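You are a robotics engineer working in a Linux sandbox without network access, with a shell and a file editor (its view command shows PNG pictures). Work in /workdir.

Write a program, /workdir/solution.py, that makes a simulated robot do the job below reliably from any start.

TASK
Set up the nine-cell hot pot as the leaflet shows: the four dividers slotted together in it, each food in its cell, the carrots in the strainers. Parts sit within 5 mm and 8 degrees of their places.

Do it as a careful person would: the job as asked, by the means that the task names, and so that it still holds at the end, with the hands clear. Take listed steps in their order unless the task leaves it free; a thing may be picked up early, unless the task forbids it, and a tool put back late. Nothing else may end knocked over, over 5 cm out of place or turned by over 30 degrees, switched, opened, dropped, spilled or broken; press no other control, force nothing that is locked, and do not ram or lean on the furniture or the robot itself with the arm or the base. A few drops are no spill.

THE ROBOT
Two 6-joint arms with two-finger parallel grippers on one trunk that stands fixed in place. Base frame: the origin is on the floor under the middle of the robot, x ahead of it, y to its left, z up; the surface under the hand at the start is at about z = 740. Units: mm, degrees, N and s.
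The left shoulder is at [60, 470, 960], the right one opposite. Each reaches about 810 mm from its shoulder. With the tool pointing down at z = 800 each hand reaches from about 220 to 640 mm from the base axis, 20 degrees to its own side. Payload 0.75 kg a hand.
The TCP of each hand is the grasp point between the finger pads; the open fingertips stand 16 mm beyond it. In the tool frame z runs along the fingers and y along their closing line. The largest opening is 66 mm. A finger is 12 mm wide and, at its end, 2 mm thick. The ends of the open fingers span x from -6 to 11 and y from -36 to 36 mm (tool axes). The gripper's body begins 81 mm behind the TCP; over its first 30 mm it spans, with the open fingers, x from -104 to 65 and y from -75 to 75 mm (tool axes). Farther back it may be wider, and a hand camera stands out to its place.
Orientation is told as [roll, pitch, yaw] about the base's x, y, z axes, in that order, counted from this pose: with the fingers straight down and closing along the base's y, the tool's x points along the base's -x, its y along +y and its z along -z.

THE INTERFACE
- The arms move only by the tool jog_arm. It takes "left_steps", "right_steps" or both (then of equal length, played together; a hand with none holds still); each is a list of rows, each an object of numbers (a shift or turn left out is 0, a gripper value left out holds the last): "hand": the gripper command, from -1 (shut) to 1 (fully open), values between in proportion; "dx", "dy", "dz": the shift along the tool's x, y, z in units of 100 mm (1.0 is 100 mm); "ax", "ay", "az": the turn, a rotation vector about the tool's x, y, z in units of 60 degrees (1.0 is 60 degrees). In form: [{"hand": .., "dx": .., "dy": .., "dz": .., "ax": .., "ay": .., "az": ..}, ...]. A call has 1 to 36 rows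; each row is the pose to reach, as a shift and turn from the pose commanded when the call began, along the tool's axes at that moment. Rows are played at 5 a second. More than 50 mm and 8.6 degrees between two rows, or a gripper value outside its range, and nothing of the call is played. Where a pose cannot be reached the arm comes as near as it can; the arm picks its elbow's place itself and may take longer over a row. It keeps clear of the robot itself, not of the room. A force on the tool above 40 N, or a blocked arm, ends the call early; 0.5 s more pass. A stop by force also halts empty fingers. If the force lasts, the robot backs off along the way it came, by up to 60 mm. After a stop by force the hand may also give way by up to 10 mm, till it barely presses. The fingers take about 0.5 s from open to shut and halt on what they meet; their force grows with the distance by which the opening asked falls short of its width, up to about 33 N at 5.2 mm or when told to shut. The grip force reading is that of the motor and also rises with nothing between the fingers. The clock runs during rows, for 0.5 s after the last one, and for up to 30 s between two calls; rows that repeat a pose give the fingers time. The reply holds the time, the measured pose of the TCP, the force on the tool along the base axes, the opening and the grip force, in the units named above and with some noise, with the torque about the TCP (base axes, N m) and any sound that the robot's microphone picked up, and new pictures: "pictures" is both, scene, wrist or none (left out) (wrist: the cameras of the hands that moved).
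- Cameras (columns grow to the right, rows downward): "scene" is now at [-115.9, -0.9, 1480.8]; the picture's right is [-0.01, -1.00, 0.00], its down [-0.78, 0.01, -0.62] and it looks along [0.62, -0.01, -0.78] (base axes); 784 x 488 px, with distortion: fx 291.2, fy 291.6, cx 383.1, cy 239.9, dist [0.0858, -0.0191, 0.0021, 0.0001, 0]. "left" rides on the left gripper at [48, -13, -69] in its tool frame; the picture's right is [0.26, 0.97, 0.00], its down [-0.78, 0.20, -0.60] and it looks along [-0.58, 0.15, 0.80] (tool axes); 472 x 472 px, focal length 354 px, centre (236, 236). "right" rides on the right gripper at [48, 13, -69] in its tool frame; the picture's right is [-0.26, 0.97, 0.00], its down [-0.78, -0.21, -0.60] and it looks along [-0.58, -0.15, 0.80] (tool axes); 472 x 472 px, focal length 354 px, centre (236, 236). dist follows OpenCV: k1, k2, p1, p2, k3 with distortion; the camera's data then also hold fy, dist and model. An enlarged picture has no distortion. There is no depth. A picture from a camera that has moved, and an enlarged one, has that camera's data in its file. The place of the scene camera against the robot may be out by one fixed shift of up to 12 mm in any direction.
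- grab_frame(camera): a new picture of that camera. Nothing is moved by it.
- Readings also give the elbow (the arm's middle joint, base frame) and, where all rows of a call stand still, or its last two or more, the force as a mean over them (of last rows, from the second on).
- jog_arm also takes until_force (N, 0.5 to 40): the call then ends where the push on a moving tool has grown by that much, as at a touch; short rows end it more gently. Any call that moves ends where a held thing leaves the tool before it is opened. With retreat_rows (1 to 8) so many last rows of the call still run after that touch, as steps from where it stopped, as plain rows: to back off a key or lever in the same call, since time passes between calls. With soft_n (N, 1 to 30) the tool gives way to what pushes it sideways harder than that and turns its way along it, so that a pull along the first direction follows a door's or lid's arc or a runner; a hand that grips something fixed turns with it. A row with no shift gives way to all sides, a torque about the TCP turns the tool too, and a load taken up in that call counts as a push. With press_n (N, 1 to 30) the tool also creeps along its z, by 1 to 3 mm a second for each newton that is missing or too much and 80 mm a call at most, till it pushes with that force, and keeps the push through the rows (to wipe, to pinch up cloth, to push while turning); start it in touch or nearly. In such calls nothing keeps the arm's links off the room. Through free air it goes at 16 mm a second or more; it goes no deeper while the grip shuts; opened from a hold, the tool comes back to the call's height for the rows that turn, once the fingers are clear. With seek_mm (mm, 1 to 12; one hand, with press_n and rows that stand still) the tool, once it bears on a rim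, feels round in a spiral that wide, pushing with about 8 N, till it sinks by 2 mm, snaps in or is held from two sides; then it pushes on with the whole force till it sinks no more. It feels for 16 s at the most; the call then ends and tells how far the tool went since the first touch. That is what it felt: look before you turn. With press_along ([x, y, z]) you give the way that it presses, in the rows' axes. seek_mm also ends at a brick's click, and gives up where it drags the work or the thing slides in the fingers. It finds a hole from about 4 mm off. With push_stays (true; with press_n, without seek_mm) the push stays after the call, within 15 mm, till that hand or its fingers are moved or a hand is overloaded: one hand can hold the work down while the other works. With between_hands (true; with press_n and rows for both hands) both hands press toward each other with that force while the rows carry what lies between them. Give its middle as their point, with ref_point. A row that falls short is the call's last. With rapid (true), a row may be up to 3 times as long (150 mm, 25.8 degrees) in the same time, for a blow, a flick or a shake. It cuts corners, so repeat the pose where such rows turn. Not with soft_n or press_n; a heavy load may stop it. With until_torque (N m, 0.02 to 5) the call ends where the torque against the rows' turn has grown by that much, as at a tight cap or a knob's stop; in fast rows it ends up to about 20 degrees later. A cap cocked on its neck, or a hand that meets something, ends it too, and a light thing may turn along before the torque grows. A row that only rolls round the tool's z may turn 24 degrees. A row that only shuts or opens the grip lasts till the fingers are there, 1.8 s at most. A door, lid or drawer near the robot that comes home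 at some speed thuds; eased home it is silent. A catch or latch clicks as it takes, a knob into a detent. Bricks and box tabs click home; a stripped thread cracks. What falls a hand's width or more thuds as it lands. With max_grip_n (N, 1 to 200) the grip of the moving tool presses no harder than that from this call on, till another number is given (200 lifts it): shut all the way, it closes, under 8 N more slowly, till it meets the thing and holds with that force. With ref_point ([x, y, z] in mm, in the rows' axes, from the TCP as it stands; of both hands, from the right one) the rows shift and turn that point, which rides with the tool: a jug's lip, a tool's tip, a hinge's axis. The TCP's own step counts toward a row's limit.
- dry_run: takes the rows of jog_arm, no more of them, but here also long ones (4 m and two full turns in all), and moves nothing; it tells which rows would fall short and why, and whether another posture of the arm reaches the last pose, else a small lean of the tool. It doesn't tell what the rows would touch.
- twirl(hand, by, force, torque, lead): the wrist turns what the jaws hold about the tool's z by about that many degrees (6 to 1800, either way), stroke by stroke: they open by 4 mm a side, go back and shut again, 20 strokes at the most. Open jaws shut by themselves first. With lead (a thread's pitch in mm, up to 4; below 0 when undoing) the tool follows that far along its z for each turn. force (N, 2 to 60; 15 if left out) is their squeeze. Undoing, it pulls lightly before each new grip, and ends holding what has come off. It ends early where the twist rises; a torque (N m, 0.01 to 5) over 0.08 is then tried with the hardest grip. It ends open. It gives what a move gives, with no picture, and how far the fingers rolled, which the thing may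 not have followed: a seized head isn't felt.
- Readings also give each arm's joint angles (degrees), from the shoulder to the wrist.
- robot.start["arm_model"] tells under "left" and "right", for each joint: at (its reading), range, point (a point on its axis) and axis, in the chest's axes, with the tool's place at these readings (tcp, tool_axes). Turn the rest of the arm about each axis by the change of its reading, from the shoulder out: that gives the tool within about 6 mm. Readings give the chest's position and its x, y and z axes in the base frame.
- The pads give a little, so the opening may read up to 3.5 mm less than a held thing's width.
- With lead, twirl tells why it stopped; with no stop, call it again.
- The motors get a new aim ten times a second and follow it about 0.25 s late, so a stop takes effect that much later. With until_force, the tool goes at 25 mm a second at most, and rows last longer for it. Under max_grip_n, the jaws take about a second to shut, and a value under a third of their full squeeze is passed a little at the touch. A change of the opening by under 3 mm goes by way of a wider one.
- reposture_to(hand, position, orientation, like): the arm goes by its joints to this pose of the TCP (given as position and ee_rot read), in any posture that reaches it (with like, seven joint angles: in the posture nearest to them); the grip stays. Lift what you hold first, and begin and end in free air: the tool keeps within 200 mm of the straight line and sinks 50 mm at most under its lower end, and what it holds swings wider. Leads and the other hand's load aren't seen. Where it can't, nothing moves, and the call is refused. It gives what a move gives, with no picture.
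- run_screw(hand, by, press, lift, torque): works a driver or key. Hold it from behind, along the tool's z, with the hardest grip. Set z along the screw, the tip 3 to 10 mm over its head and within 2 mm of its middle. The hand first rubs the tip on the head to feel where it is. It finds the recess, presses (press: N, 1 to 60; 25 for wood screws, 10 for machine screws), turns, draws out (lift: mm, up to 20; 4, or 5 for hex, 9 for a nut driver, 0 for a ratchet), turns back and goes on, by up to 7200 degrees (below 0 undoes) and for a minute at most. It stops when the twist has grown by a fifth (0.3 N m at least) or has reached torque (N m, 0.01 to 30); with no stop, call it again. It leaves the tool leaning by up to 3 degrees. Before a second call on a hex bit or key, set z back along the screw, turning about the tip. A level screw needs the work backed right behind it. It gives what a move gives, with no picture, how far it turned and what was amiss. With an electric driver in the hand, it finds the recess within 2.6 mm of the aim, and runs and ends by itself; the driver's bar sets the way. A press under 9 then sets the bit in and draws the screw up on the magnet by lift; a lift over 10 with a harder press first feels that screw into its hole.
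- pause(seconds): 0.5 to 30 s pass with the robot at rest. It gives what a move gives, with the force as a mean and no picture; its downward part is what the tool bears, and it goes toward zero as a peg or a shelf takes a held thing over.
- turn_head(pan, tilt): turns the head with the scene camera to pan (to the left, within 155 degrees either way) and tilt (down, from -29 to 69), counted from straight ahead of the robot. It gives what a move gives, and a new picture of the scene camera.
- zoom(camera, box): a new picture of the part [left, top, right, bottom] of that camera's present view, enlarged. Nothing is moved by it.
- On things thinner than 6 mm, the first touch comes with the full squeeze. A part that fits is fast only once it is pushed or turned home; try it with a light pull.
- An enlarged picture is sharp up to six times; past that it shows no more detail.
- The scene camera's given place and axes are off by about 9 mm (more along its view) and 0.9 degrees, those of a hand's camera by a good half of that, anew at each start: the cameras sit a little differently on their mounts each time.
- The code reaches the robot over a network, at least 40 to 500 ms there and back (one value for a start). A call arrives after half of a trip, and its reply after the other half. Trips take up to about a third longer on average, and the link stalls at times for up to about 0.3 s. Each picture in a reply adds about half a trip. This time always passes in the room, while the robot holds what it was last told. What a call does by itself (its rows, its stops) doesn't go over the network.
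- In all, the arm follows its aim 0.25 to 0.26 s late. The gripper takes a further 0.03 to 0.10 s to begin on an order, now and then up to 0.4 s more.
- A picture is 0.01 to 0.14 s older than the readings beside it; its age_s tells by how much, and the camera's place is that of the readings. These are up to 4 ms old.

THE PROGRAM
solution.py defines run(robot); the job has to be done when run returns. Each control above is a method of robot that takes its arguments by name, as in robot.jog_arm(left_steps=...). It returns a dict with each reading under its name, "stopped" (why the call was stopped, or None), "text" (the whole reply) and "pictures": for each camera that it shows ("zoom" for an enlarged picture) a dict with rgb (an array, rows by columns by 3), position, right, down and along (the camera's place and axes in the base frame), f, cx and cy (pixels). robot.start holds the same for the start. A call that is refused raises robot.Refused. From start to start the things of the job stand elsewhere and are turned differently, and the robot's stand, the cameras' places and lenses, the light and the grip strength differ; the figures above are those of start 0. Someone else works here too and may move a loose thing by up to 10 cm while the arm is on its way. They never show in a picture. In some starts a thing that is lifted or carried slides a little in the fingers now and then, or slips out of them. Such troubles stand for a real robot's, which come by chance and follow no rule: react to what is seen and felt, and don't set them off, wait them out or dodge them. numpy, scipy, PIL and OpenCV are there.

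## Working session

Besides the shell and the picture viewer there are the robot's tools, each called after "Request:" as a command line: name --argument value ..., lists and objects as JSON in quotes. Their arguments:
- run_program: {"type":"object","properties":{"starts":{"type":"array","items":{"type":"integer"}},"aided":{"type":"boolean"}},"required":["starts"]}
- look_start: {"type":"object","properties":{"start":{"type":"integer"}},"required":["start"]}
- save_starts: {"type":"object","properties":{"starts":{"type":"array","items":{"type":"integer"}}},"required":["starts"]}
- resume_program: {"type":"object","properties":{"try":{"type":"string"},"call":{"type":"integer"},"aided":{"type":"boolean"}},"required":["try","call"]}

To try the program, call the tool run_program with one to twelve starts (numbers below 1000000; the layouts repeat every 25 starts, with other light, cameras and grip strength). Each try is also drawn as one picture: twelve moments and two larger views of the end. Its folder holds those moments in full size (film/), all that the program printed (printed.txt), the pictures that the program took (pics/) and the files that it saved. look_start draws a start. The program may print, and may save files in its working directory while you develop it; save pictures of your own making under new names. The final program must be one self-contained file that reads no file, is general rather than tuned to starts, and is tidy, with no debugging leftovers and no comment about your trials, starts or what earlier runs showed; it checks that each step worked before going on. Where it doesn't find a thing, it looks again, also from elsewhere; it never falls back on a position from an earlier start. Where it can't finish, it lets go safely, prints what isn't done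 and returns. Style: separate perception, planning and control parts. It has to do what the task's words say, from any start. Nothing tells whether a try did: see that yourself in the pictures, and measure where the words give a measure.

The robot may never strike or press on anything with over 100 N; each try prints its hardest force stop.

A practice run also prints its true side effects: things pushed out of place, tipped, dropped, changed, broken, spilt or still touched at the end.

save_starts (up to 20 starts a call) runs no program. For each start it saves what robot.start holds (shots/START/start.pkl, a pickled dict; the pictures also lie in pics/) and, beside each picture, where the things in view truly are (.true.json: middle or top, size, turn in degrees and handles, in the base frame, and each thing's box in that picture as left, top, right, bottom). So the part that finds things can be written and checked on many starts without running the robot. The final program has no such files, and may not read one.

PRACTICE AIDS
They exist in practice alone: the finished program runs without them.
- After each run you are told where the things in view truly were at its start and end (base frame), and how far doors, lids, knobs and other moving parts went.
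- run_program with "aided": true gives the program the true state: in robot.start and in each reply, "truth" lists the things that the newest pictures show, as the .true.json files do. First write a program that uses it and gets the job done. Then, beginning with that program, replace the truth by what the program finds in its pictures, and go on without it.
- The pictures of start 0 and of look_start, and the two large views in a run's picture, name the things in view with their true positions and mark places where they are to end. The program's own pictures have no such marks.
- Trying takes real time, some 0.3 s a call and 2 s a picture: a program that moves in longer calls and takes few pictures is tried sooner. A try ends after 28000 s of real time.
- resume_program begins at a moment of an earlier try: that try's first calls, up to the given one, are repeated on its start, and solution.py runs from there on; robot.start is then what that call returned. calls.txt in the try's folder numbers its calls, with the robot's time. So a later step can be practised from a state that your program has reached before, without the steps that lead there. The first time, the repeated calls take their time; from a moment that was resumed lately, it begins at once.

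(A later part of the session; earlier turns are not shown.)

View /workdir/pics/scenes0.png

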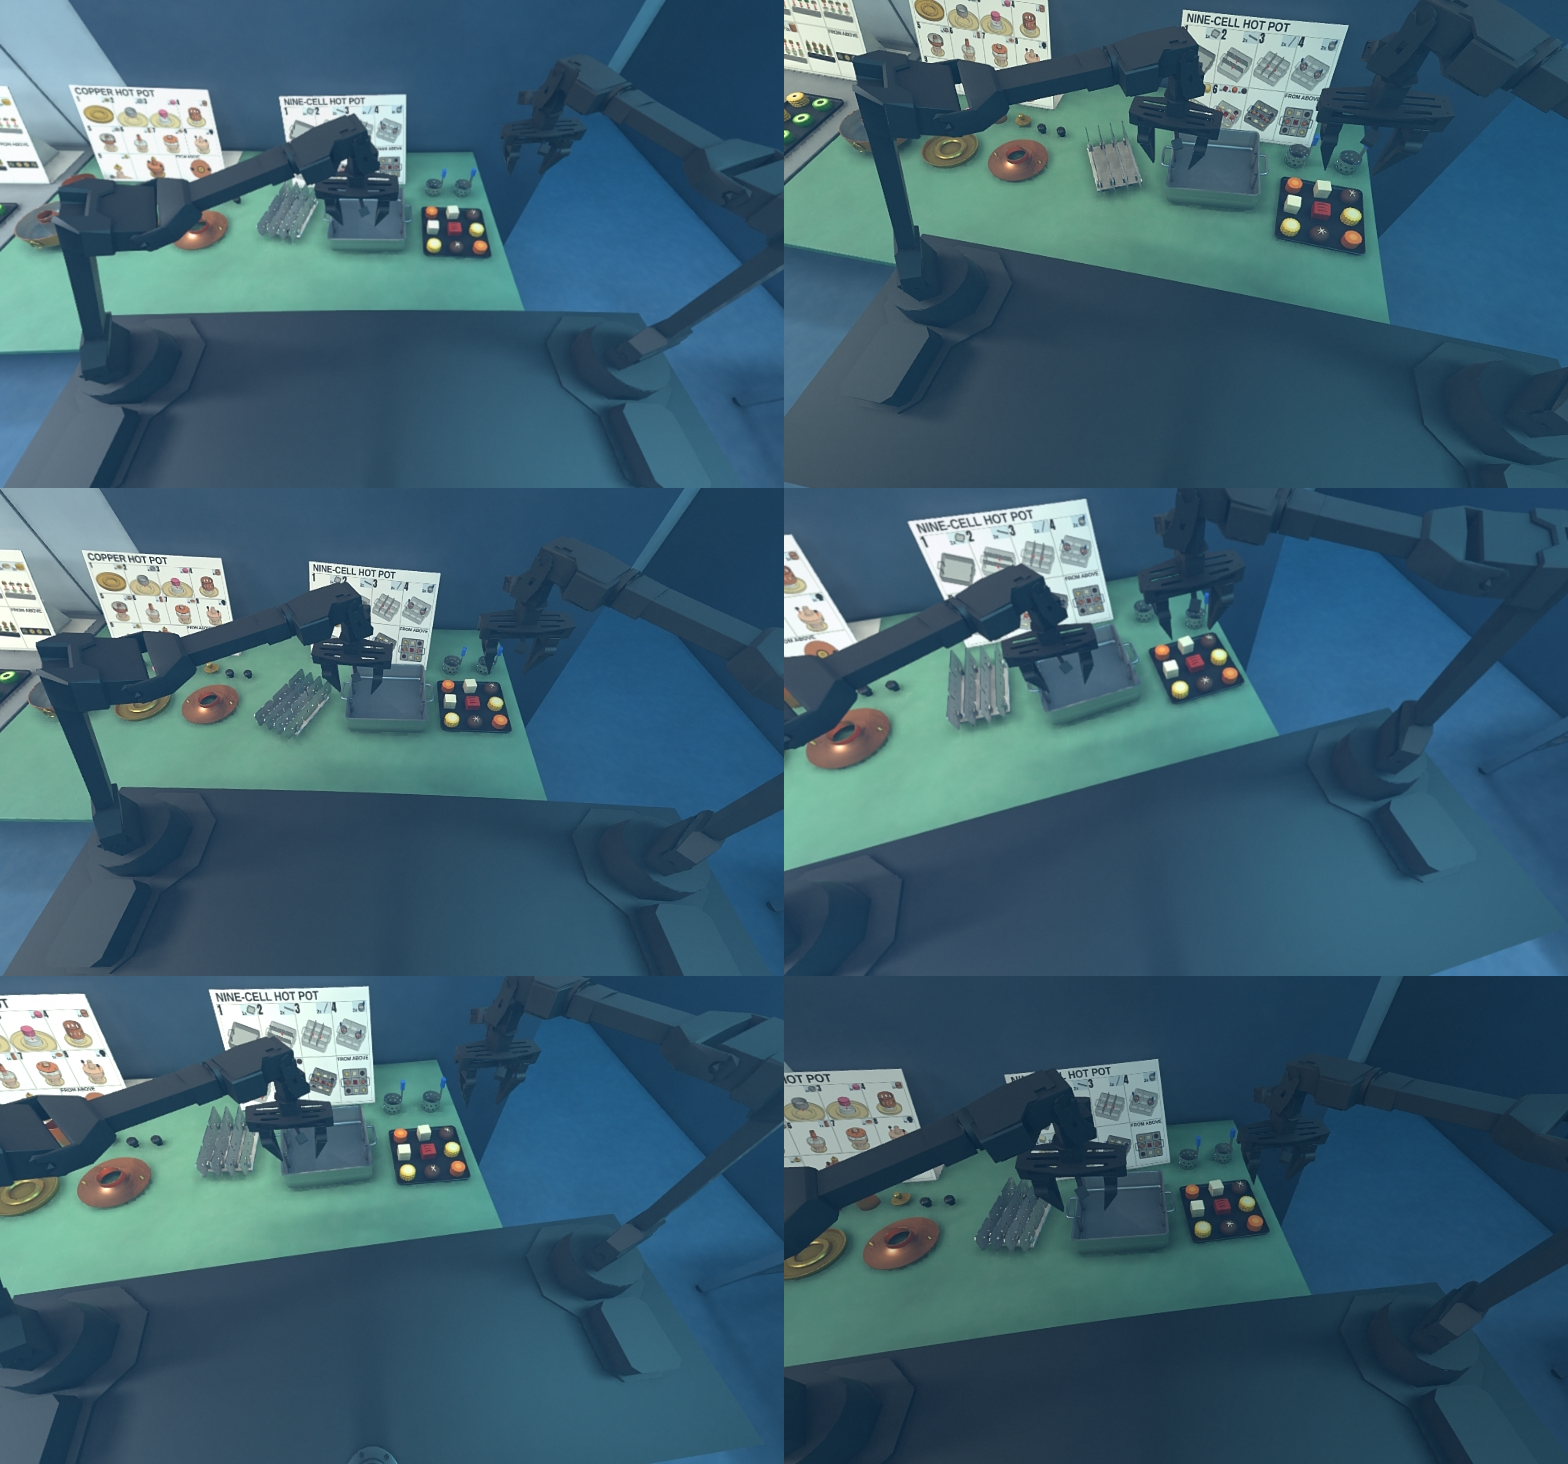

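```bash
mkdir -p /workdir/dev; cd /workdir; cat > dev/base0.py <<'EOF'
import numpy as np, pickle, json
from scipy.spatial.transform import Rotation as Rot
R0=np.diag([-1.,1,-1])
def rotm(rpy): return Rot.from_euler('xyz',rpy,degrees=True).as_matrix()@R0
class Arm:
    def __init__(s,robot,side):
        s.robot=robot; s.side=side; s.r=robot.start
        s.p=np.array(s.r[side+'_position']); s.R=rotm(s.r[side+'_ee_rot'])
    def rows(s,p,R,step=40,astep=7,hand=None,hold=0):
        d=s.R.T@(np.array(p)-s.p); rv=Rot.from_matrix(s.R.T@R).as_rotvec(degrees=True)
        n=int(max(1,np.ceil(np.linalg.norm(d)/step),np.ceil(np.linalg.norm(rv)/astep)))
        out=[]
        for k in list(range(1,n+1))+[n]*hold:
            a=d*k/n/100; b=rv*k/n/60
            row=dict(dx=a[0],dy=a[1],dz=a[2],ax=b[0],ay=b[1],az=b[2])
            if hand is not None: row['hand']=hand
            out.append({k:float(v) for k,v in row.items()})
        return out
    def go(s,p,R,step=40,astep=7,hand=None,hold=0,**kw):
        s.r=s.robot.jog_arm(**{s.side+'_steps':s.rows(p,R,step,astep,hand,hold)},**kw)
        s.p=np.array(p,float); s.R=R
        r=s.r
        print(s.side,'cmd',np.round(p,1),'got',r[s.side+'_position'],r[s.side+'_ee_rot'],'F',r[s.side+'_wrist_force'],'w',r[s.side+'_gripper_width'],r[s.side+'_grasp_force'],r['stopped'],r['t'])
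        return r
EOF
cat dev/base0.py > solution.py; cat >> solution.py <<'EOF'
def proj(c,P):
    d=np.array(P)-c['position']; x=d@c['right']/(d@c['along']); y=d@c['down']/(d@c['along'])
    k=c.get('dist',np.zeros(5)); r2=x*x+y*y; g=1+k[0]*r2+k[1]*r2*r2
    return c['cx']+c['f']*x*g, c['cy']+c['f']*y*g
def run(robot):
    L=Arm(robot,'left'); Rr=Arm(robot,'right')
    print([a for a in dir(robot) if not a.startswith('__')])
    r=L.go([330,520,1060],rotm([0,0,0])); print(r['text'])
    Rr.go([330,-520,1060],rotm([0,0,0]))
    r=robot.turn_head(pan=0,tilt=45); print(r['text']); print(r.keys())
    c=r['pictures']['scene']
    def z(P,w,h):
        u,v=proj(c,P); r=robot.zoom(camera='scene',box=[int(u-w/2),int(v-h/2),int(u+w/2),int(v+h/2)])
        print(r['text']); print({k:(v if k!='rgb' else v.shape) for k,v in r['pictures']['zoom'].items()})
    z([830,130,900],150,110)
    z([830,230,950],75,55)
    z([830,30,950],75,55)
    z([800,230,820],75,55)
    z([800,30,820],75,55)
    z([532,32,772],110,80)
    z([560,295,772],90,80)
    z([690,-260,772],70,50)
    z([496,-251,757],90,70)
    print(r.get('truth'))
EOF
```

```text
(no output)
```

Request:
run_program --starts '[0]' --aided true

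```text
start 0: the program ran to its end; ended at 8 s after 12 calls; force stops 0; side effects: none; picture: runs/004_start0/film.png
truly, at the start (base frame, mm): square pot middle [532.0, 32.0, 772.0], turned -91.0 degrees; slotted divider middle [577.0, 346.0, 777.0], turned -13.0 degrees; slotted divider middle [560.0, 278.0, 777.0], turned -13.0 degrees; slotted divider middle [569.0, 312.0, 777.0], turned -13.0 degrees; slotted divider middle [552.0, 244.0, 777.0], turned -13.0 degrees; strainer middle [691.0, -206.0, 790.0], turned -84.0 degrees; strainer middle [687.0, -310.0, 790.0], turned -66.0 degrees; corn round middle [428.0, -176.0, 756.0], turned -101.0 degrees; corn round middle [492.0, -322.0, 756.0], turned -91.0 degrees; tofu cube middle [499.0, -180.0, 761.0], turned -95.0 degrees; tofu cube middle [567.0, -254.0, 761.0], turned -87.0 degrees; shiitake mushroom middle [425.0, -247.0, 756.0], turned -99.0 degrees; shiitake mushroom middle [563.0, -325.0, 756.0], turned -85.0 degrees; carrot round middle [421.0, -318.0, 756.0], turned -97.0 degrees; carrot round middle [570.0, -183.0, 756.0], turned -89.0 degrees; soup base block middle [496.0, -251.0, 757.0], turned -93.0 degrees
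truly, at the end (base frame, mm): square pot middle [532.0, 32.0, 772.0], turned -91.0 degrees; slotted divider middle [577.0, 346.0, 777.0], turned -13.0 degrees; slotted divider middle [560.0, 278.0, 777.0], turned -13.0 degrees; slotted divider middle [569.0, 312.0, 777.0], turned -13.0 degrees; slotted divider middle [552.0, 244.0, 777.0], turned -13.0 degrees; strainer middle [691.0, -206.0, 790.0], turned -84.0 degrees; strainer middle [687.0, -310.0, 790.0], turned -66.0 degrees; corn round middle [428.0, -176.0, 756.0], turned -101.0 degrees; corn round middle [492.0, -322.0, 756.0], turned -91.0 degrees; tofu cube middle [499.0, -180.0, 761.0], turned -95.0 degrees; tofu cube middle [567.0, -254.0, 761.0], turned -87.0 degrees; shiitake mushroom middle [425.0, -247.0, 756.0], turned -99.0 degrees; shiitake mushroom middle [563.0, -325.0, 756.0], turned -85.0 degrees; carrot round middle [421.0, -318.0, 756.0], turned -97.0 degrees; carrot round middle [570.0, -183.0, 756.0], turned -89.0 degrees; soup base block middle [496.0, -251.0, 757.0], turned -93.0 degrees
 array([ 0.0011, -1.    ,  0.    ]), 'down': array([-0.7071, -0.0008, -0.7071]), 'along': array([ 0.7071,  0.0008, -0.7071]), 'f': 2046.0, 'cx': -148.9, 'cy': 48.2, 'age_s': 0.051, 'rgb': (488, 784, 3)}
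[{'name': 'square pot', 'centre': [532.0, 32.0, 772.0], 'size': [291.0, 234.0, 64.0], 'yaw': -91.0, 'tilt': 0, 'foot_top_z': [740.0, 804.0]}, {'name': 'slotted divider', 'centre': [577.0, 346.0, 777.0], 'size': [225.0, 2.0, 54.0], 'yaw': -13.0, 'tilt': 0, 'foot_top_z': [750.0, 804.0]}, {'name': 'slotted divider', 'centre': [560.0, 278.0, 777.0], 'size': [225.0, 2.0, 54.0], 'yaw': -13.0, 'tilt': 0, 'foot_top_z': [750.0, 804.0]}, {'name': 'slotted divider', 'centre': [569.0, 312.0, 777.0], 'size': [225.0, 2.0, 54.0], 'yaw': -13.0, 'tilt': 180, 'foot_top_z': [750.0, 804.0]}, {'name': 'slotted divider', 'centre': [552.0, 244.0, 777.0], 'size': [225.0, 2.0, 54.0], 'yaw': -13.0, 'tilt': 180, 'foot_top_z': [750.0, 804.0]}, {'name': 'strainer', 'centre': [691.0, -206.0, 790.0], 'size': [64.0, 59.0, 100.0], 'yaw': -84.0, 'tilt': 0, 'foot_top_z': [740.0, 840.0]}, {'name': 'strainer', 'centre': [687.0, -310.0, 790.0], 'size': [64.0, 59.0, 100.0], 'yaw': -66.0, 'tilt': 0, 'foot_top_z': [740.0, 840.0]}, {'name': 'corn round', 'centre': [428.0, -176.0, 756.0], 'size': [43.0, 43.0, 25.0], 'yaw': -101.0, 'tilt': 0, 'foot_top_z': [744.0, 769.0]}, {'name': 'corn round', 'centre': [492.0, -322.0, 756.0], 'size': [43.0, 43.0, 25.0], 'yaw': -91.0, 'tilt': 0, 'foot_top_z': [744.0, 769.0]}, {'name': 'tofu cube', 'centre': [499.0, -180.0, 761.0], 'size': [34.0, 34.0, 34.0], 'yaw': -95.0, 'tilt': 0, 'foot_top_z': [744.0, 778.0]}, {'name': 'tofu cube', 'centre': [567.0, -254.0, 761.0], 'size': [34.0, 34.0, 34.0], 'yaw': -87.0, 'tilt': 0, 'foot_top_z': [744.0, 778.0]}, {'name': 'shiitake mushroom', 'centre': [425.0, -247.0, 756.0], 'size': [45.0, 45.0, 24.0], 'yaw': -99.0, 'tilt': 0, 'foot_top_z': [744.0, 768.0]}, {'name': 'shiitake mushroom', 'centre': [563.0, -325.0, 756.0], 'size': [45.0, 45.0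, 24.0], 'yaw': -85.0, 'tilt': 0, 'foot_top_z': [744.0, 768.0]}, {'name': 'carrot round', 'centre': [421.0, -318.0, 756.0], 'size': [39.0, 39.0, 24.0], 'yaw': -97.0, 'tilt': 0, 'foot_top_z': [744.0, 768.0]}, {'name': 'carrot round', 'centre': [570.0, -183.0, 756.0], 'size': [39.0, 39.0, 24.0], 'yaw': -89.0, 'tilt': 0, 'foot_top_z': [744.0, 768.0]}, {'name': 'soup base block', 'centre': [496.0, -251.0, 757.0], 'size': [40.0, 40.0, 26.0], 'yaw': -93.0, 'tilt': 0, 'foot_top_z': [744.0, 770.0]}]
```

```bash
cd /workdir/runs/004_start0; ls . pics film; cut -c1-400 printed.txt | head -80; cat calls.txt | cut -c1-200
```

```text
.:
calls.txt
film
film.png
pics
printed.txt
solution.py

film:
00_0s.png
01_0s.png
02_0s.png
03_6s.png
04_6s.png
05_6s.png
06_6s.png
07_6s.png
08_6s.png
09_8s.png
10_8s.png
11_8s.png

pics:
000_left.json
000_left.png
000_right.json
000_right.png
000_scene.json
000_scene.png
003_scene.json
003_scene.png
004_zoom.json
004_zoom.png
005_zoom.json
005_zoom.png
006_zoom.json
006_zoom.png
007_zoom.json
007_zoom.png
008_zoom.json
008_zoom.png
009_zoom.json
009_zoom.png
010_zoom.json
010_zoom.png
011_zoom.json
011_zoom.png
012_zoom.json
012_zoom.png
['Refused', '_answer', '_n', 'start']
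left cmd [ 330  520 1060] got [326.7, 519.6, 1055.0] [-1.4, 0.7, 0.1] F [-3.2, -0.8, -2.8] w 66.0 0.1 None 3.0
t: 3.0
left_position: [326.7, 519.6, 1055.0]
left_ee_rot: [-1.4, 0.7, 0.1]
left_wrist_force: [-3.2, -0.8, -2.8]
left_torque: [0.02, -0.02, 0.04]
left_gripper_width: 66.0
left_grasp_force: 0.1
left_joint angles: [-11.4, -15.9, 0.0, 107.9, 1.2, 89.0, -11.4]
left_elbow: [34.2, 465.0, 1265.5]
right_position: [416.5, -337.2, 1063.5]
right_ee_rot: [-0.2, 1.1, 0.1]
right_wrist_force: [-1.2, -0.4, -0.1]
right_torque: [0.0, 0.02, -0.03]
right_gripper_width: 66.0
right_grasp_force: 0.1
right_joint angles: [20.3, 4.8, 0.0, 83.4, 0.2, 92.9, 20.2]
right_elbow: [139.1, -440.5, 1253.4]
left joints allow a turn about the tool's z of: [160.0, -180.0]
chest position: [0.1, 0.0, 960.0]
chest axes: [[1.0, 0.0, 0.0], [0.0, 1.0, 0.0], [0.0, 0.0, 1.0]]
head pan, tilt: [-0.6, 51.5]
right cmd [ 330 -520 1060] got [331.5, -519.7, 1060.5] [0.4, 0.0, 0.1] F [3.3, -0.4, 1.8] w 66.0 0.0 None 4.9
t: 6.1
left_position: [327.2, 519.7, 1055.5]
left_ee_rot: [-1.4, 0.6, 0.0]
left_wrist_force: [-1.2, -0.1, -1.7]
left_torque: [0.05, 0.03, 0.05]
left_gripper_width: 66.0
left_grasp_force: 0.1
left_joint angles: [-11.5, -15.9, 0.0, 107.8, 1.3, 89.0, -11.5]
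left_elbow: [34.2, 465.0, 1265.5]
right_position: [331.2, -519.6, 1060.4]
right_ee_rot: [0.5, 0.0, 0.2]
right_wrist_force: [3.7, 0.2, 1.3]
right_torque: [-0.02, 0.04, -0.07]
right_gripper_width: 66.0
right_grasp_force: 0.1
right_joint angles: [-10.7, -15.7, 0.0, 106.6, 0.5, 89.2, -10.9]
right_elbow: [38.5, -465.4, 1266.1]
chest position: [0.1, 0.0, 960.0]
chest axes: [[1.0, 0.0, 0.0], [0.0, 1.0, 0.0], [0.0, 0.0, 1.0]]
head pan, tilt: [0.1, 45.0]
dict_keys(['stopped', 'text', 't', 'left_position', 'left_ee_rot', 'left_wrist_force', 'left_torque', 'left_gripper_width', 'left_grasp_force', 'left_joint angles', 'left_elbow', 'right_position', 'right_ee_rot', 'right_wrist_force', 'right_torque', 'right_gripper_width', 'right_grasp_force', 'right_joint angles', 'right_elbow', 'chest position', 'chest axes', 'head pan, tilt', 'truth', 'pictures'
4.51 times; it has an f, cx and cy of its own
{'position': array([-1.0820e+02,  1.0000e-01,  1.4915e+03]), 'right': array([ 0.0011, -1.    ,  0.    ]), 'down': array([-0.7071, -0.0008, -0.7071]), 'along': array([ 0.7071,  0.0008, -0.7071]), 'f': 1311.9, 'cx': 547.4, 'cy': 541.8, 'age_s': 0.035, 'rgb': (488, 784, 3)}
8.97 times; it has an f, cx and cy of its own
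{'position': array([-1.0820e+02,  1.0000e-01,  1.4915e+03]), 'right': array([ 0.0011, -1.    ,  0.    ]), 'down': array([-0.7071, -0.0008, -0.7071]), 'along': array([ 0.7071,  0.0008, -0.7071]), 'f': 2612.6, 'cx': 965.0, 'cy': 948.7, 'age_s': 0.041, 'rgb': (488, 784, 3)}
9.01 times; it has an f, cx and cy of its own
{'position': array([-1.0820e+02,  1.0000e-01,  1.4915e+03]), 'right': array([ 0.0011, -1.    ,  0.    ]), 'down': array([-0.7071, -0.0008, -0.7071]), 'along': array([ 0.7071,  0.0008, -0.7071]), 'f': 2623.9, 'cx': 468.9, 'cy': 953.5, 'age_s': 0.027, 'rgb': (488, 784, 3)}
8.92 times; it has an f, cx and cy of its own
{'position': array([-1.0820e+02,  1.0000e-01,  1.4915e+03]), 'right': array([ 0.0011, -1.    ,  0.    ]), 'down': array([-0.7071, -0.0008, -0.7071]), 'along': array([ 0.7071,  0.0008, -0.7071]), 'f': 2597.7, 'cx': 928.0, 'cy': 638.1, 'age_s': 0.037, 'rgb': (488, 784, 3)}
8.93 times; it has an f, cx and cy of its own
{'position': array([-1.0820e+02,  1.0000e-01,  1.4915e+03]), 'right': array([ 0.0011, -1.    ,  0.    ]), 'down': array([-0.7071, -0.0008, -0.7071]), 'along': array([ 0.7071,  0.0008, -0.7071]), 'f': 2601.4, 'cx': 459.2, 'cy': 639.0, 'age_s': 0.03, 'rgb': (488, 784, 3)}
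6.13 times; it has an f, cx and cy of its own
{'position': array([-1.0820e+02,  1.0000e-01,  1.4915e+03]), 'right': array([ 0.0011, -1.    ,  0.    ]), 'down': array([-0.7071, -0.0008, -0.7071]), 'along': array([ 0.7071,  0.0008, -0.7071]), 'f': 1785.3, 'cx': 453.2, 'cy': 146.4, 'age_s': 0.049, 'rgb': (488, 784, 3)}
6.14 times; it has an f, cx and cy of its own
{'position': array([-1.0820e+02,  1.0000e-01,  1.4915e+03]), 'right': array([ 0.0011, -1.    ,  0.    ]), 'down': array([-0.7071, -0.0008, -0.7071]), 'along': array([ 0.7071,  0.0008, -0.7071]), 'f': 1787.1, 'cx': 925.4, 'cy': 183.0, 'age_s': 0.045, 'rgb': (488, 784, 3)}
9.80 times; it has an f, cx and cy of its own
{'position': array([-1.0820e+02,  1.0000e-01,  1.4915e+03]), 'right': array([ 0.0011, -1.    ,  0.    ]), 'down': array([-0.7071, -0.0008, -0.7071]), 'along': array([ 0.7071,  0.0008, -0.7071]), 'f': 2854.2, 'cx': -297.1, 'cy': 399.5, 'age_s': 0.041, 'rgb': (488, 784, 3)}
7.03 times; it has an f, cx and cy of its own
{'position': array([-1.0820e+02,  1.0000e-01,  1.4915e+03]), 'right': array([ 0.0011, -1.    ,  0.    ]), 'down': array([-0.7071, -0.0008, -0.7071]), 'along': array([ 0.7071,  0.0008, -0.7071]), 'f': 2046.0, 'cx': -148.9, 'cy': 48.2, 'age_s': 0.051, 'rgb': (488, 784, 3)}
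[{'name': 'square pot', 'centre': [532.0, 32.0, 772.0], 'size': [291.0, 234.0, 64.0], 'yaw': -91.0, 'tilt': 0, 'foot_top_z': [740.0, 804.0]}, {'name': 'slotted divider', 'centre': [577.0, 346.0, 777.0], 'size': [225.0, 2.0, 54.0], 'yaw': -13.0, 'tilt': 0, 'foot_top_z': [750.0, 804.0]}, {'name': 'slotted divider', 'centre': [560.0, 278.0, 777.0], 'size': [225.0, 2.0, 54.0], 'yaw': -13.0, 'tilt': 0,
1 3.0 s jog_arm
2 4.9 s jog_arm
3 6.1 s turn_head
4 6.3 s zoom
5 6.6 s zoom
6 6.8 s zoom
7 7.0 s zoom
8 7.3 s zoom
9 7.5 s zoom
10 7.7 s zoom
11 8.0 s zoom
12 8.2 s zoom
```

View /workdir/runs/004_start0/film.png

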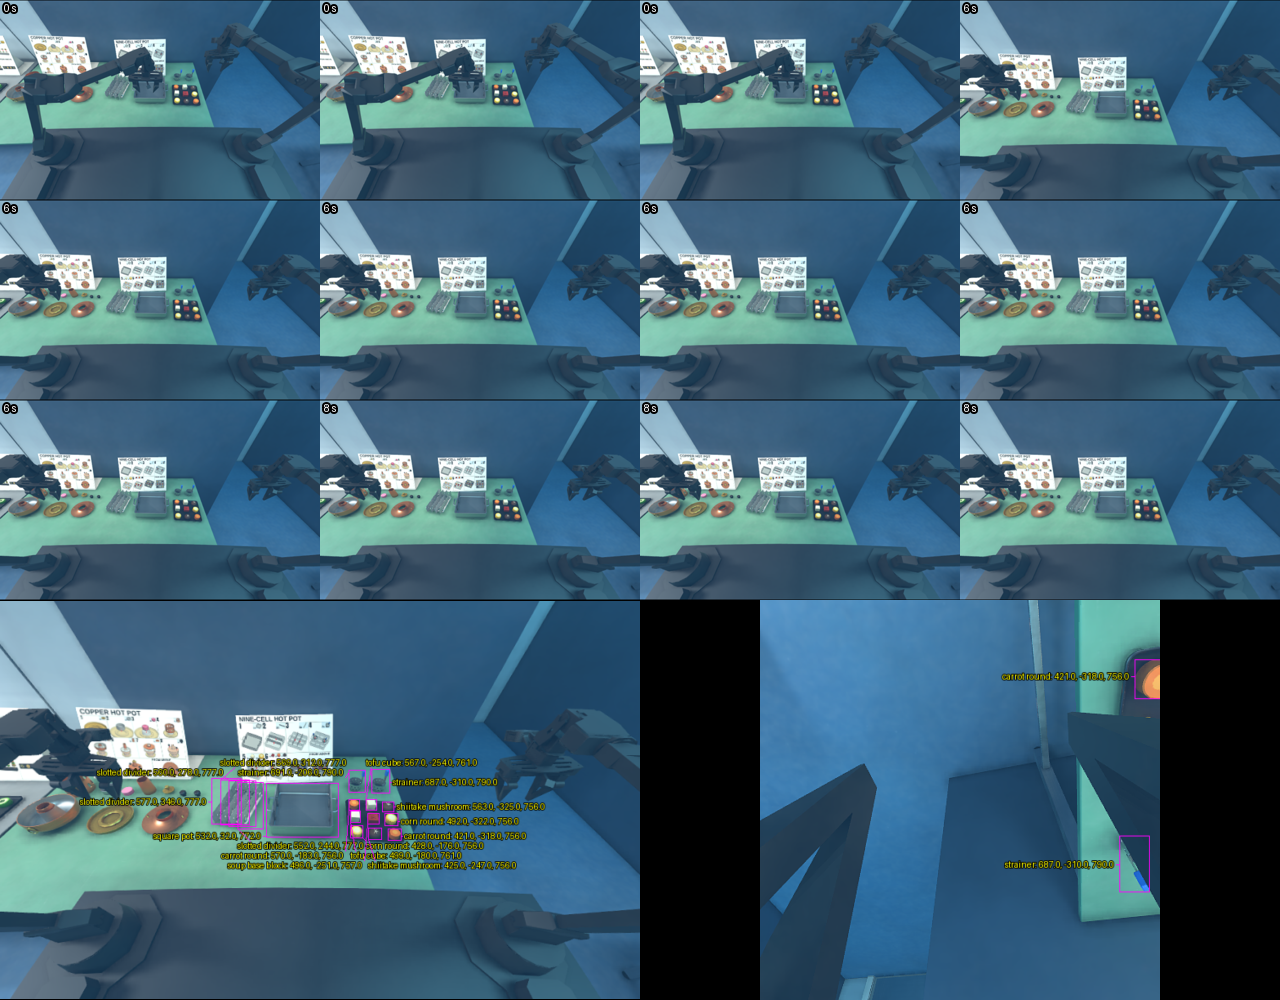

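```bash
cd /workdir; cat > dev/mont.py <<'EOF'
import sys
from PIL import Image, ImageDraw
out=sys.argv[1]; cols=int(sys.argv[2]); sc=float(sys.argv[3]); fs=sys.argv[4:]
ims=[Image.open(f).convert('RGB') for f in fs]
ims=[i.resize((int(i.width*sc),int(i.height*sc)),Image.LANCZOS) for i in ims]
w=max(i.width for i in ims); h=max(i.height for i in ims)
W=Image.new('RGB',(w*cols,h*((len(ims)+cols-1)//cols)))
for k,i in enumerate(ims):
    ImageDraw.Draw(i).text((3,3),'/'.join(fs[k].split('/')[-3::2]),fill=(255,255,0))
    W.paste(i,(w*(k%cols),h*(k//cols)))
W.save(out)
EOF
P=runs/004_start0/pics; python3 dev/mont.py pics/a.png 2 1 $P/004_zoom.png $P/009_zoom.png $P/010_zoom.png $P/011_zoom.png $P/012_zoom.png $P/003_scene.png;  python3 dev/mont.py pics/b.png 2 1 $P/005_zoom.png $P/006_zoom.png $P/007_zoom.png $P/008_zoom.png
```

```text
(no output)
```

View /workdir/pics/a.png

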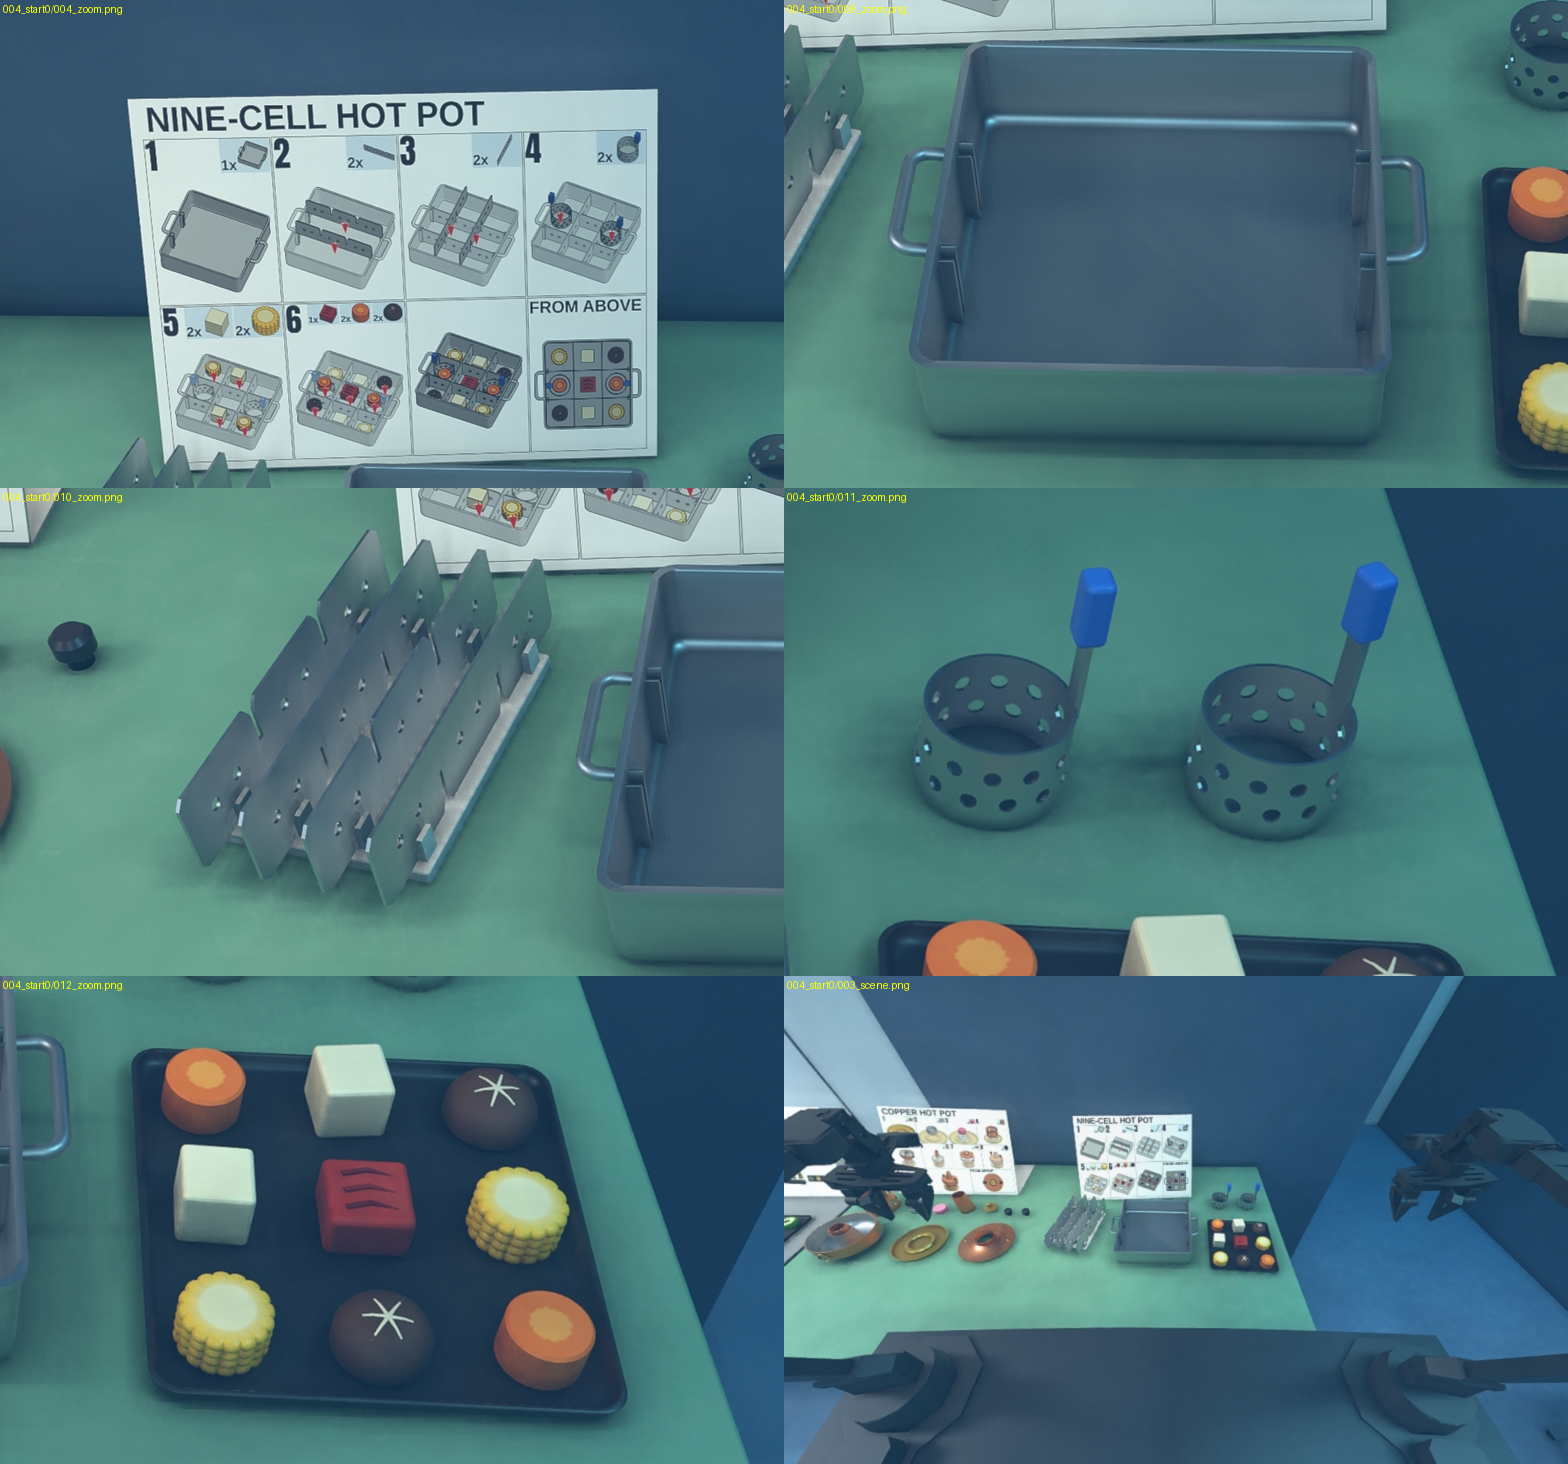

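View /workdir/pics/b.png

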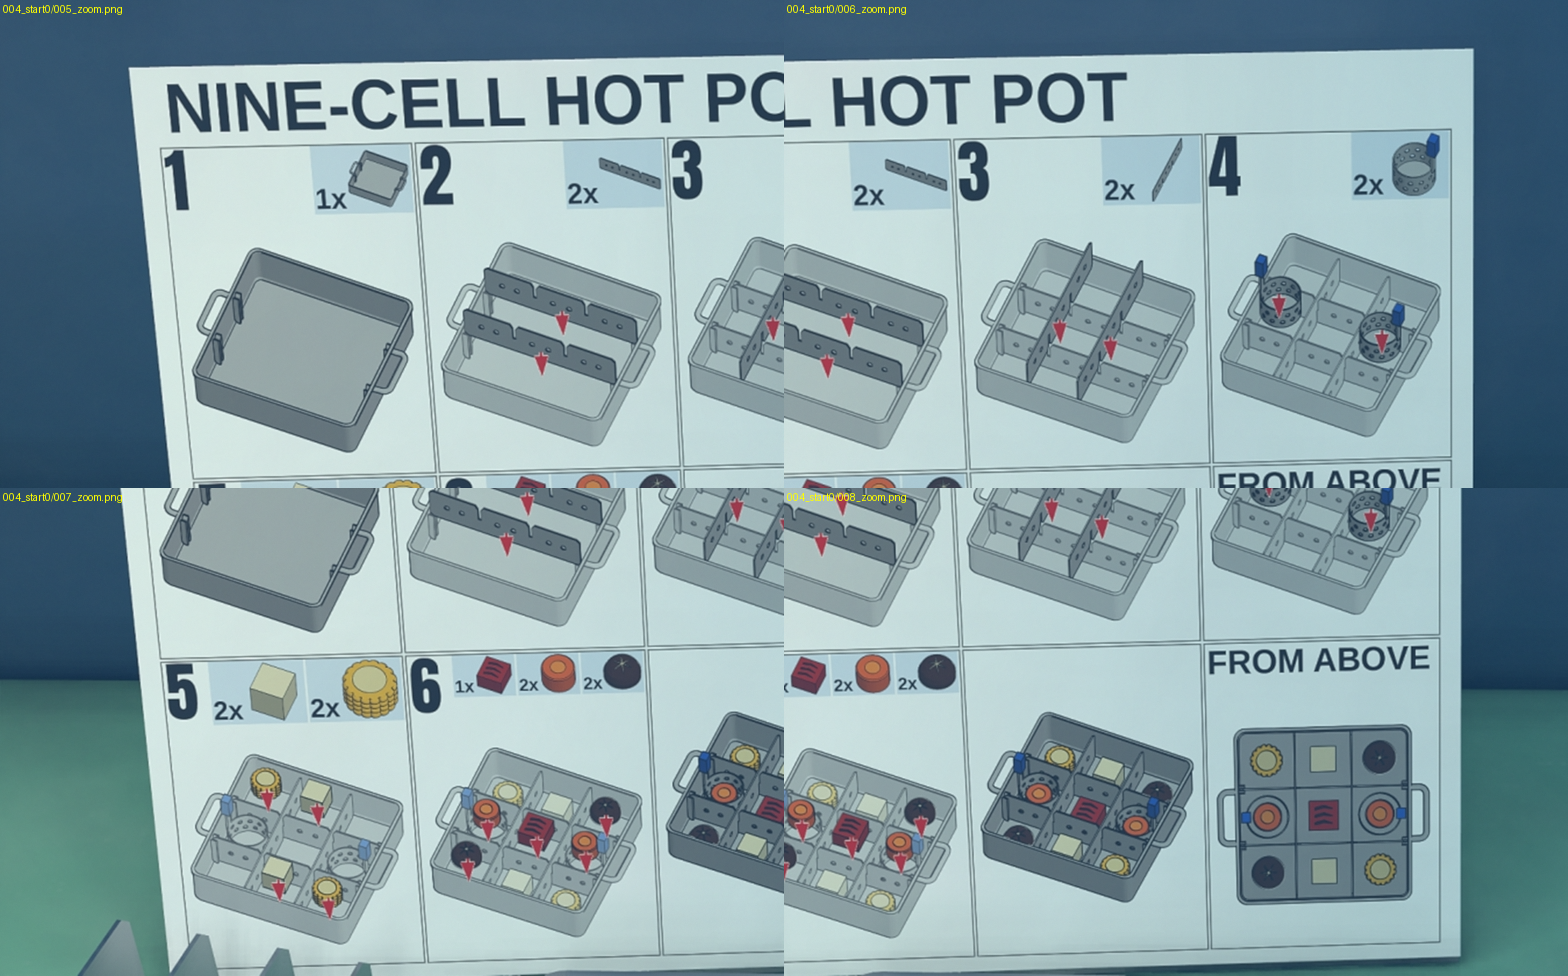

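```bash
cd /workdir; cat >> dev/base0.py <<'EOF'
def proj(c,P):
    d=np.array(P)-c['position']; x=d@c['right']/(d@c['along']); y=d@c['down']/(d@c['along'])
    k=c.get('dist',np.zeros(5)); r2=x*x+y*y; g=1+k[0]*r2+k[1]*r2*r2
    return c['cx']+c['f']*x*g, c['cy']+c['f']*y*g
class Log:
    def __init__(s,robot):
        s._r=robot; s.start=robot.start; s.Refused=robot.Refused; s.log=[('start',{},s.strip(robot.start))]
    def strip(s,r):
        r=dict(r); r['pictures']={k:{a:b for a,b in v.items() if a!='rgb'} for k,v in r.get('pictures',{}).items()}; return r
    def __getattr__(s,n):
        def f(**kw):
            r=getattr(s._r,n)(**kw); s.log.append((n,kw,s.strip(r))); return r
        return f
    def save(s): pickle.dump(s.log,open('log.pkl','wb'))
EOF
cat dev/base0.py > solution.py; cat >> solution.py <<'EOF'
def run(robot):
    robot=Log(robot)
    L=Arm(robot,'left'); Rr=Arm(robot,'right')
    L.go([330,520,1060],rotm([0,0,0]))
    c=robot.turn_head(pan=0,tilt=45)['pictures']['scene']
    def z(P,w=130,h=81):
        u,v=proj(c,P); r=robot.zoom(camera='scene',box=[int(u-w/2),int(v-h/2),int(u+w/2),int(v+h/2)])
    Rr.go([440,32,1000],rotm([0,20,0]),hold=2,pictures='wrist')
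    Rr.go([520,32,1000],rotm([0,35,0]),hold=2,pictures='wrist')
    Rr.go([532,-20,900],rotm([0,0,90]),hold=2,pictures='wrist')
    z([532,-20,930])
    Rr.go([532,90,850],rotm([0,0,90]),hold=2,pictures='wrist')
    Rr.go([495,100,840],rotm([0,15,90]),hold=2,pictures='wrist')
    robot.zoom(camera='right',box=[118,80,354,316])
    Rr.go([495,150,850],rotm([0,25,90]),hold=2,pictures='wrist')
    robot.zoom(camera='right',box=[118,80,354,316])
    Rr.go([520,120,860],rotm([0,-15,90]),hold=2,pictures='wrist')
    Rr.go([400,-250,950],rotm([0,0,0]),hold=2,pictures='wrist')
    z([400,-250,1000])
    Rr.go([400,-250,950],rotm([0,0,0]),hold=4,hand=-1,pictures='wrist')
    z([400,-250,1000])
    Rr.go([400,-250,950],rotm([0,0,0]),hold=4,hand=0,pictures='wrist')
    Rr.go([620,-250,870],rotm([0,0,0]),hold=2,hand=1,pictures='wrist')
    L.go([580,470,900],rotm([0,0,-103]),hold=2,pictures='wrist')
    L.go([590,470,830],rotm([0,-20,-115]),hold=2,pictures='wrist')
    robot.zoom(camera='left',box=[118,80,354,316])
    L.go([580,470,900],rotm([0,0,-103]))
    L.go([577,346,860],rotm([0,0,-13]),hold=2,pictures='wrist')
    z([577,346,850])
    L.go([480,330,960],rotm([0,15,-13]),hold=2,pictures='wrist')
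    robot.save()
EOF
```

```text
(no output)
```

Request:
run_program --starts '[0]'

```text
start 0: the program ran to its end; ended at 44 s after 25 calls; force stops 0; side effects: none; picture: runs/005_start0/film.png
truly, at the start (base frame, mm): square pot middle [532.0, 32.0, 772.0], turned -91.0 degrees; slotted divider middle [577.0, 346.0, 777.0], turned -13.0 degrees; slotted divider middle [560.0, 278.0, 777.0], turned -13.0 degrees; slotted divider middle [569.0, 312.0, 777.0], turned -13.0 degrees; slotted divider middle [552.0, 244.0, 777.0], turned -13.0 degrees; strainer middle [691.0, -206.0, 790.0], turned -84.0 degrees; strainer middle [687.0, -310.0, 790.0], turned -66.0 degrees; corn round middle [428.0, -176.0, 756.0], turned -101.0 degrees; corn round middle [492.0, -322.0, 756.0], turned -91.0 degrees; tofu cube middle [499.0, -180.0, 761.0], turned -95.0 degrees; tofu cube middle [567.0, -254.0, 761.0], turned -87.0 degrees; shiitake mushroom middle [425.0, -247.0, 756.0], turned -99.0 degrees; shiitake mushroom middle [563.0, -325.0, 756.0], turned -85.0 degrees; carrot round middle [421.0, -318.0, 756.0], turned -97.0 degrees; carrot round middle [570.0, -183.0, 756.0], turned -89.0 degrees; soup base block middle [496.0, -251.0, 757.0], turned -93.0 degrees
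truly, at the end (base frame, mm): square pot middle [532.0, 32.0, 772.0], turned -91.0 degrees; slotted divider middle [577.0, 346.0, 777.0], turned -13.0 degrees; slotted divider middle [560.0, 278.0, 777.0], turned -13.0 degrees; slotted divider middle [569.0, 312.0, 777.0], turned -13.0 degrees; slotted divider middle [552.0, 244.0, 777.0], turned -13.0 degrees; strainer middle [691.0, -206.0, 790.0], turned -84.0 degrees; strainer middle [687.0, -310.0, 790.0], turned -66.0 degrees; corn round middle [428.0, -176.0, 756.0], turned -101.0 degrees; corn round middle [492.0, -322.0, 756.0], turned -91.0 degrees; tofu cube middle [499.0, -180.0, 761.0], turned -95.0 degrees; tofu cube middle [567.0, -254.0, 761.0], turned -87.0 degrees; shiitake mushroom middle [425.0, -247.0, 756.0], turned -99.0 degrees; shiitake mushroom middle [563.0, -325.0, 756.0], turned -85.0 degrees; carrot round middle [421.0, -318.0, 756.0], turned -97.0 degrees; carrot round middle [570.0, -183.0, 756.0], turned -89.0 degrees; soup base block middle [496.0, -251.0, 757.0], turned -93.0 degrees
left cmd [ 330  520 1060] got [326.7, 519.6, 1055.0] [-1.4, 0.7, 0.1] F [-3.2, -0.8, -2.8] w 66.0 0.1 None 3.0
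right cmd [ 440   32 1000] got [431.8, -115.3, 1027.1] [-0.3, 11.9, -0.2] F [-4.2, -3.7, -2.0] w 66.0 0.1 None 6.5
right cmd [ 520   32 1000] got [431.4, -115.7, 1024.8] [-0.6, 12.2, -0.2] F [-3.5, -4.3, -2.1] w 66.0 0.0 None 7.4
right cmd [532 -20 900] got [477.7, -163.4, 930.9] [-21.8, 1.0, 89.9] F [3.9, 4.2, -0.6] w 66.0 0.1 None 11.4
right cmd [532  90 850] got [497.5, -60.5, 891.3] [-22.4, 1.1, 90.1] F [-4.9, -5.7, -1.1] w 66.0 0.1 None 13.5
right cmd [495 100 840] got [469.2, -49.4, 866.9] [-23.2, 14.6, 84.3] F [-4.0, -7.6, 0.4] w 66.0 0.1 None 15.2
right cmd [495 150 850] got [469.5, -36.6, 870.9] [-23.9, 16.5, 82.9] F [-4.0, -4.8, 0.6] w 66.0 0.0 None 16.5
right cmd [520 120 860] got [485.9, -64.7, 875.1] [-23.5, -19.3, 98.7] F [5.9, 4.9, -1.3] w 66.0 0.0 None 19.2
right cmd [ 400 -250  950] got [361.5, -440.6, 879.7] [7.6, -22.7, 0.3] F [4.1, 0.7, -0.3] w 66.0 0.1 None 22.9
right cmd [ 400 -250  950] got [361.1, -441.0, 879.4] [7.5, -22.6, 0.3] F [3.5, -0.4, -0.8] w 0.0 23.4 None 25.3
right cmd [ 400 -250  950] got [360.9, -440.9, 879.5] [7.5, -22.6, 0.4] F [2.8, 1.4, -1.3] w 33.4 0.1 None 27.4
right cmd [ 620 -250  870] got [591.7, -434.9, 888.8] [7.9, -22.1, -0.3] F [-4.8, -1.0, -0.5] w 65.8 0.0 None 29.8
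left cmd [580 470 900] got [575.3, 469.2, 895.6] [-0.5, -1.5, -102.5] F [-6.7, 0.1, 0.2] w 66.0 0.0 None 33.9
left cmd [590 470 830] got [586.3, 464.1, 826.2] [-0.3, -21.4, -114.6] F [-8.0, -1.7, 0.7] w 66.0 0.0 None 35.9
left cmd [580 470 900] got [580.0, 467.4, 886.4] [-0.8, -1.8, -103.2] F [7.8, 0.2, -1.2] w 66.0 0.1 None 37.7
left cmd [577 346 860] got [573.9, 344.0, 858.3] [-1.1, 0.4, -13.3] F [-7.4, 1.6, -0.1] w 66.0 0.0 None 41.4
left cmd [480 330 960] got [479.4, 329.1, 952.1] [-0.9, 15.8, -13.3] F [7.0, -1.4, 0.2] w 66.0 0.1 None 43.6
```

```bash
cd /workdir; P=runs/005_start0/pics; ls runs/005_start0 $P | grep -v json | tr '\n' ' '; python3 -c "
import pickle
L=pickle.load(open('runs/005_start0/log.pkl','rb'))
for i in (3,4,5): print([l for l in L[i][2]['text'].split('\n') if not l.startswith(('left_','chest','head','right_t','right_g'))])
"; python3 dev/mont.py pics/a.png 3 1 $P/008_right.png $P/009_zoom.png $P/019_left.png $P/020_left.png $P/021_zoom.png $P/023_left.png $P/025_left.png $P/015_right.png $P/017_right.png;  python3 dev/mont.py pics/b.png 2 1 $P/006_zoom.png $P/024_zoom.png
```

```text
runs/005_start0: calls.txt film film.png log.pkl pics printed.txt solution.py  runs/005_start0/pics: 000_left.png 000_right.png 000_scene.png 002_scene.png 003_right.png 004_right.png 005_right.png 007_zoom.png 008_right.png 009_right.png 010_zoom.png 011_right.png 013_zoom.png 014_right.png 015_right.png 017_zoom.png 018_right.png 019_zoom.png 020_right.png 021_right.png 023_left.png 024_left.png 026_zoom.png 028_left.png 030_zoom.png 031_left.png ['t: 6.5', 'right_position: [431.8, -115.3, 1027.1]', 'right_ee_rot: [-0.3, 11.9, -0.2]', 'right_wrist_force: [-4.2, -3.7, -2.0]', 'right_joint angles: [40.7, 49.5, 0.0, 18.5, 8.8, 121.0, 44.8]', 'right_elbow: [263.8,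 -297.5, 1105.2]', 'right hand out of reach, approached as far as the arm can: row 7 (row 7: joint 5 at its end (1 is at the shoulder); short by 37.0 mm and 2.0 degrees)', "right joints allow a turn about the tool's z of: [130.0, -220.0]"]
['t: 7.4', 'right_position: [431.4, -115.7, 1024.8]', 'right_ee_rot: [-0.6, 12.2, -0.2]', 'right_wrist_force: [-3.5, -4.3, -2.1]', 'right_joint angles: [40.7, 49.9, 0.0, 18.0, 8.9, 121.4, 44.8]', 'right_elbow: [267.6, -297.8, 1106.6]', 'right hand out of reach, approached as far as the arm can: row 1 (row 1: joint 5 at its end (1 is at the shoulder); short by 28.0 mm and 5.0 degrees)', "right joints allow a turn about the tool's z of: [130.0, -220.0]"]
['t: 11.4', 'right_position: [477.7, -163.4, 930.9]', 'right_ee_rot: [-21.8, 1.0, 89.9]', 'right_wrist_force: [3.9, 4.2, -0.6]', 'right_mean force: [4.21, 4.31, -0.23]', 'right_joint angles: [42.1, 24.2, 0.0, 83.8, -18.2, 57.5, -40.1]', 'right_elbow: [190.9, -352.6, 1208.0]', "right joints allow a turn about the tool's z of: [210.0, -130.0]"]Traceback (most recent call last):
  File "/workdir/dev/mont.py", line 4, in <module>
    ims=[Image.open(f).convert('RGB') for f in fs]
         ~~~~~~~~~~^^^
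    fp = builtins.open(filename, "rb")
FileNotFoundError: [Errno 2] No such file or directory: 'runs/005_start0/pics/009_zoom.png'
Traceback (most recent call last):
  File "/workdir/dev/mont.py", line 4, in <module>
    ims=[Image.open(f).convert('RGB') for f in fs]
         ~~~~~~~~~~^^^
FileNotFoundError: [Errno 2] No such file or directory: 'runs/005_start0/pics/006_zoom.png'
```

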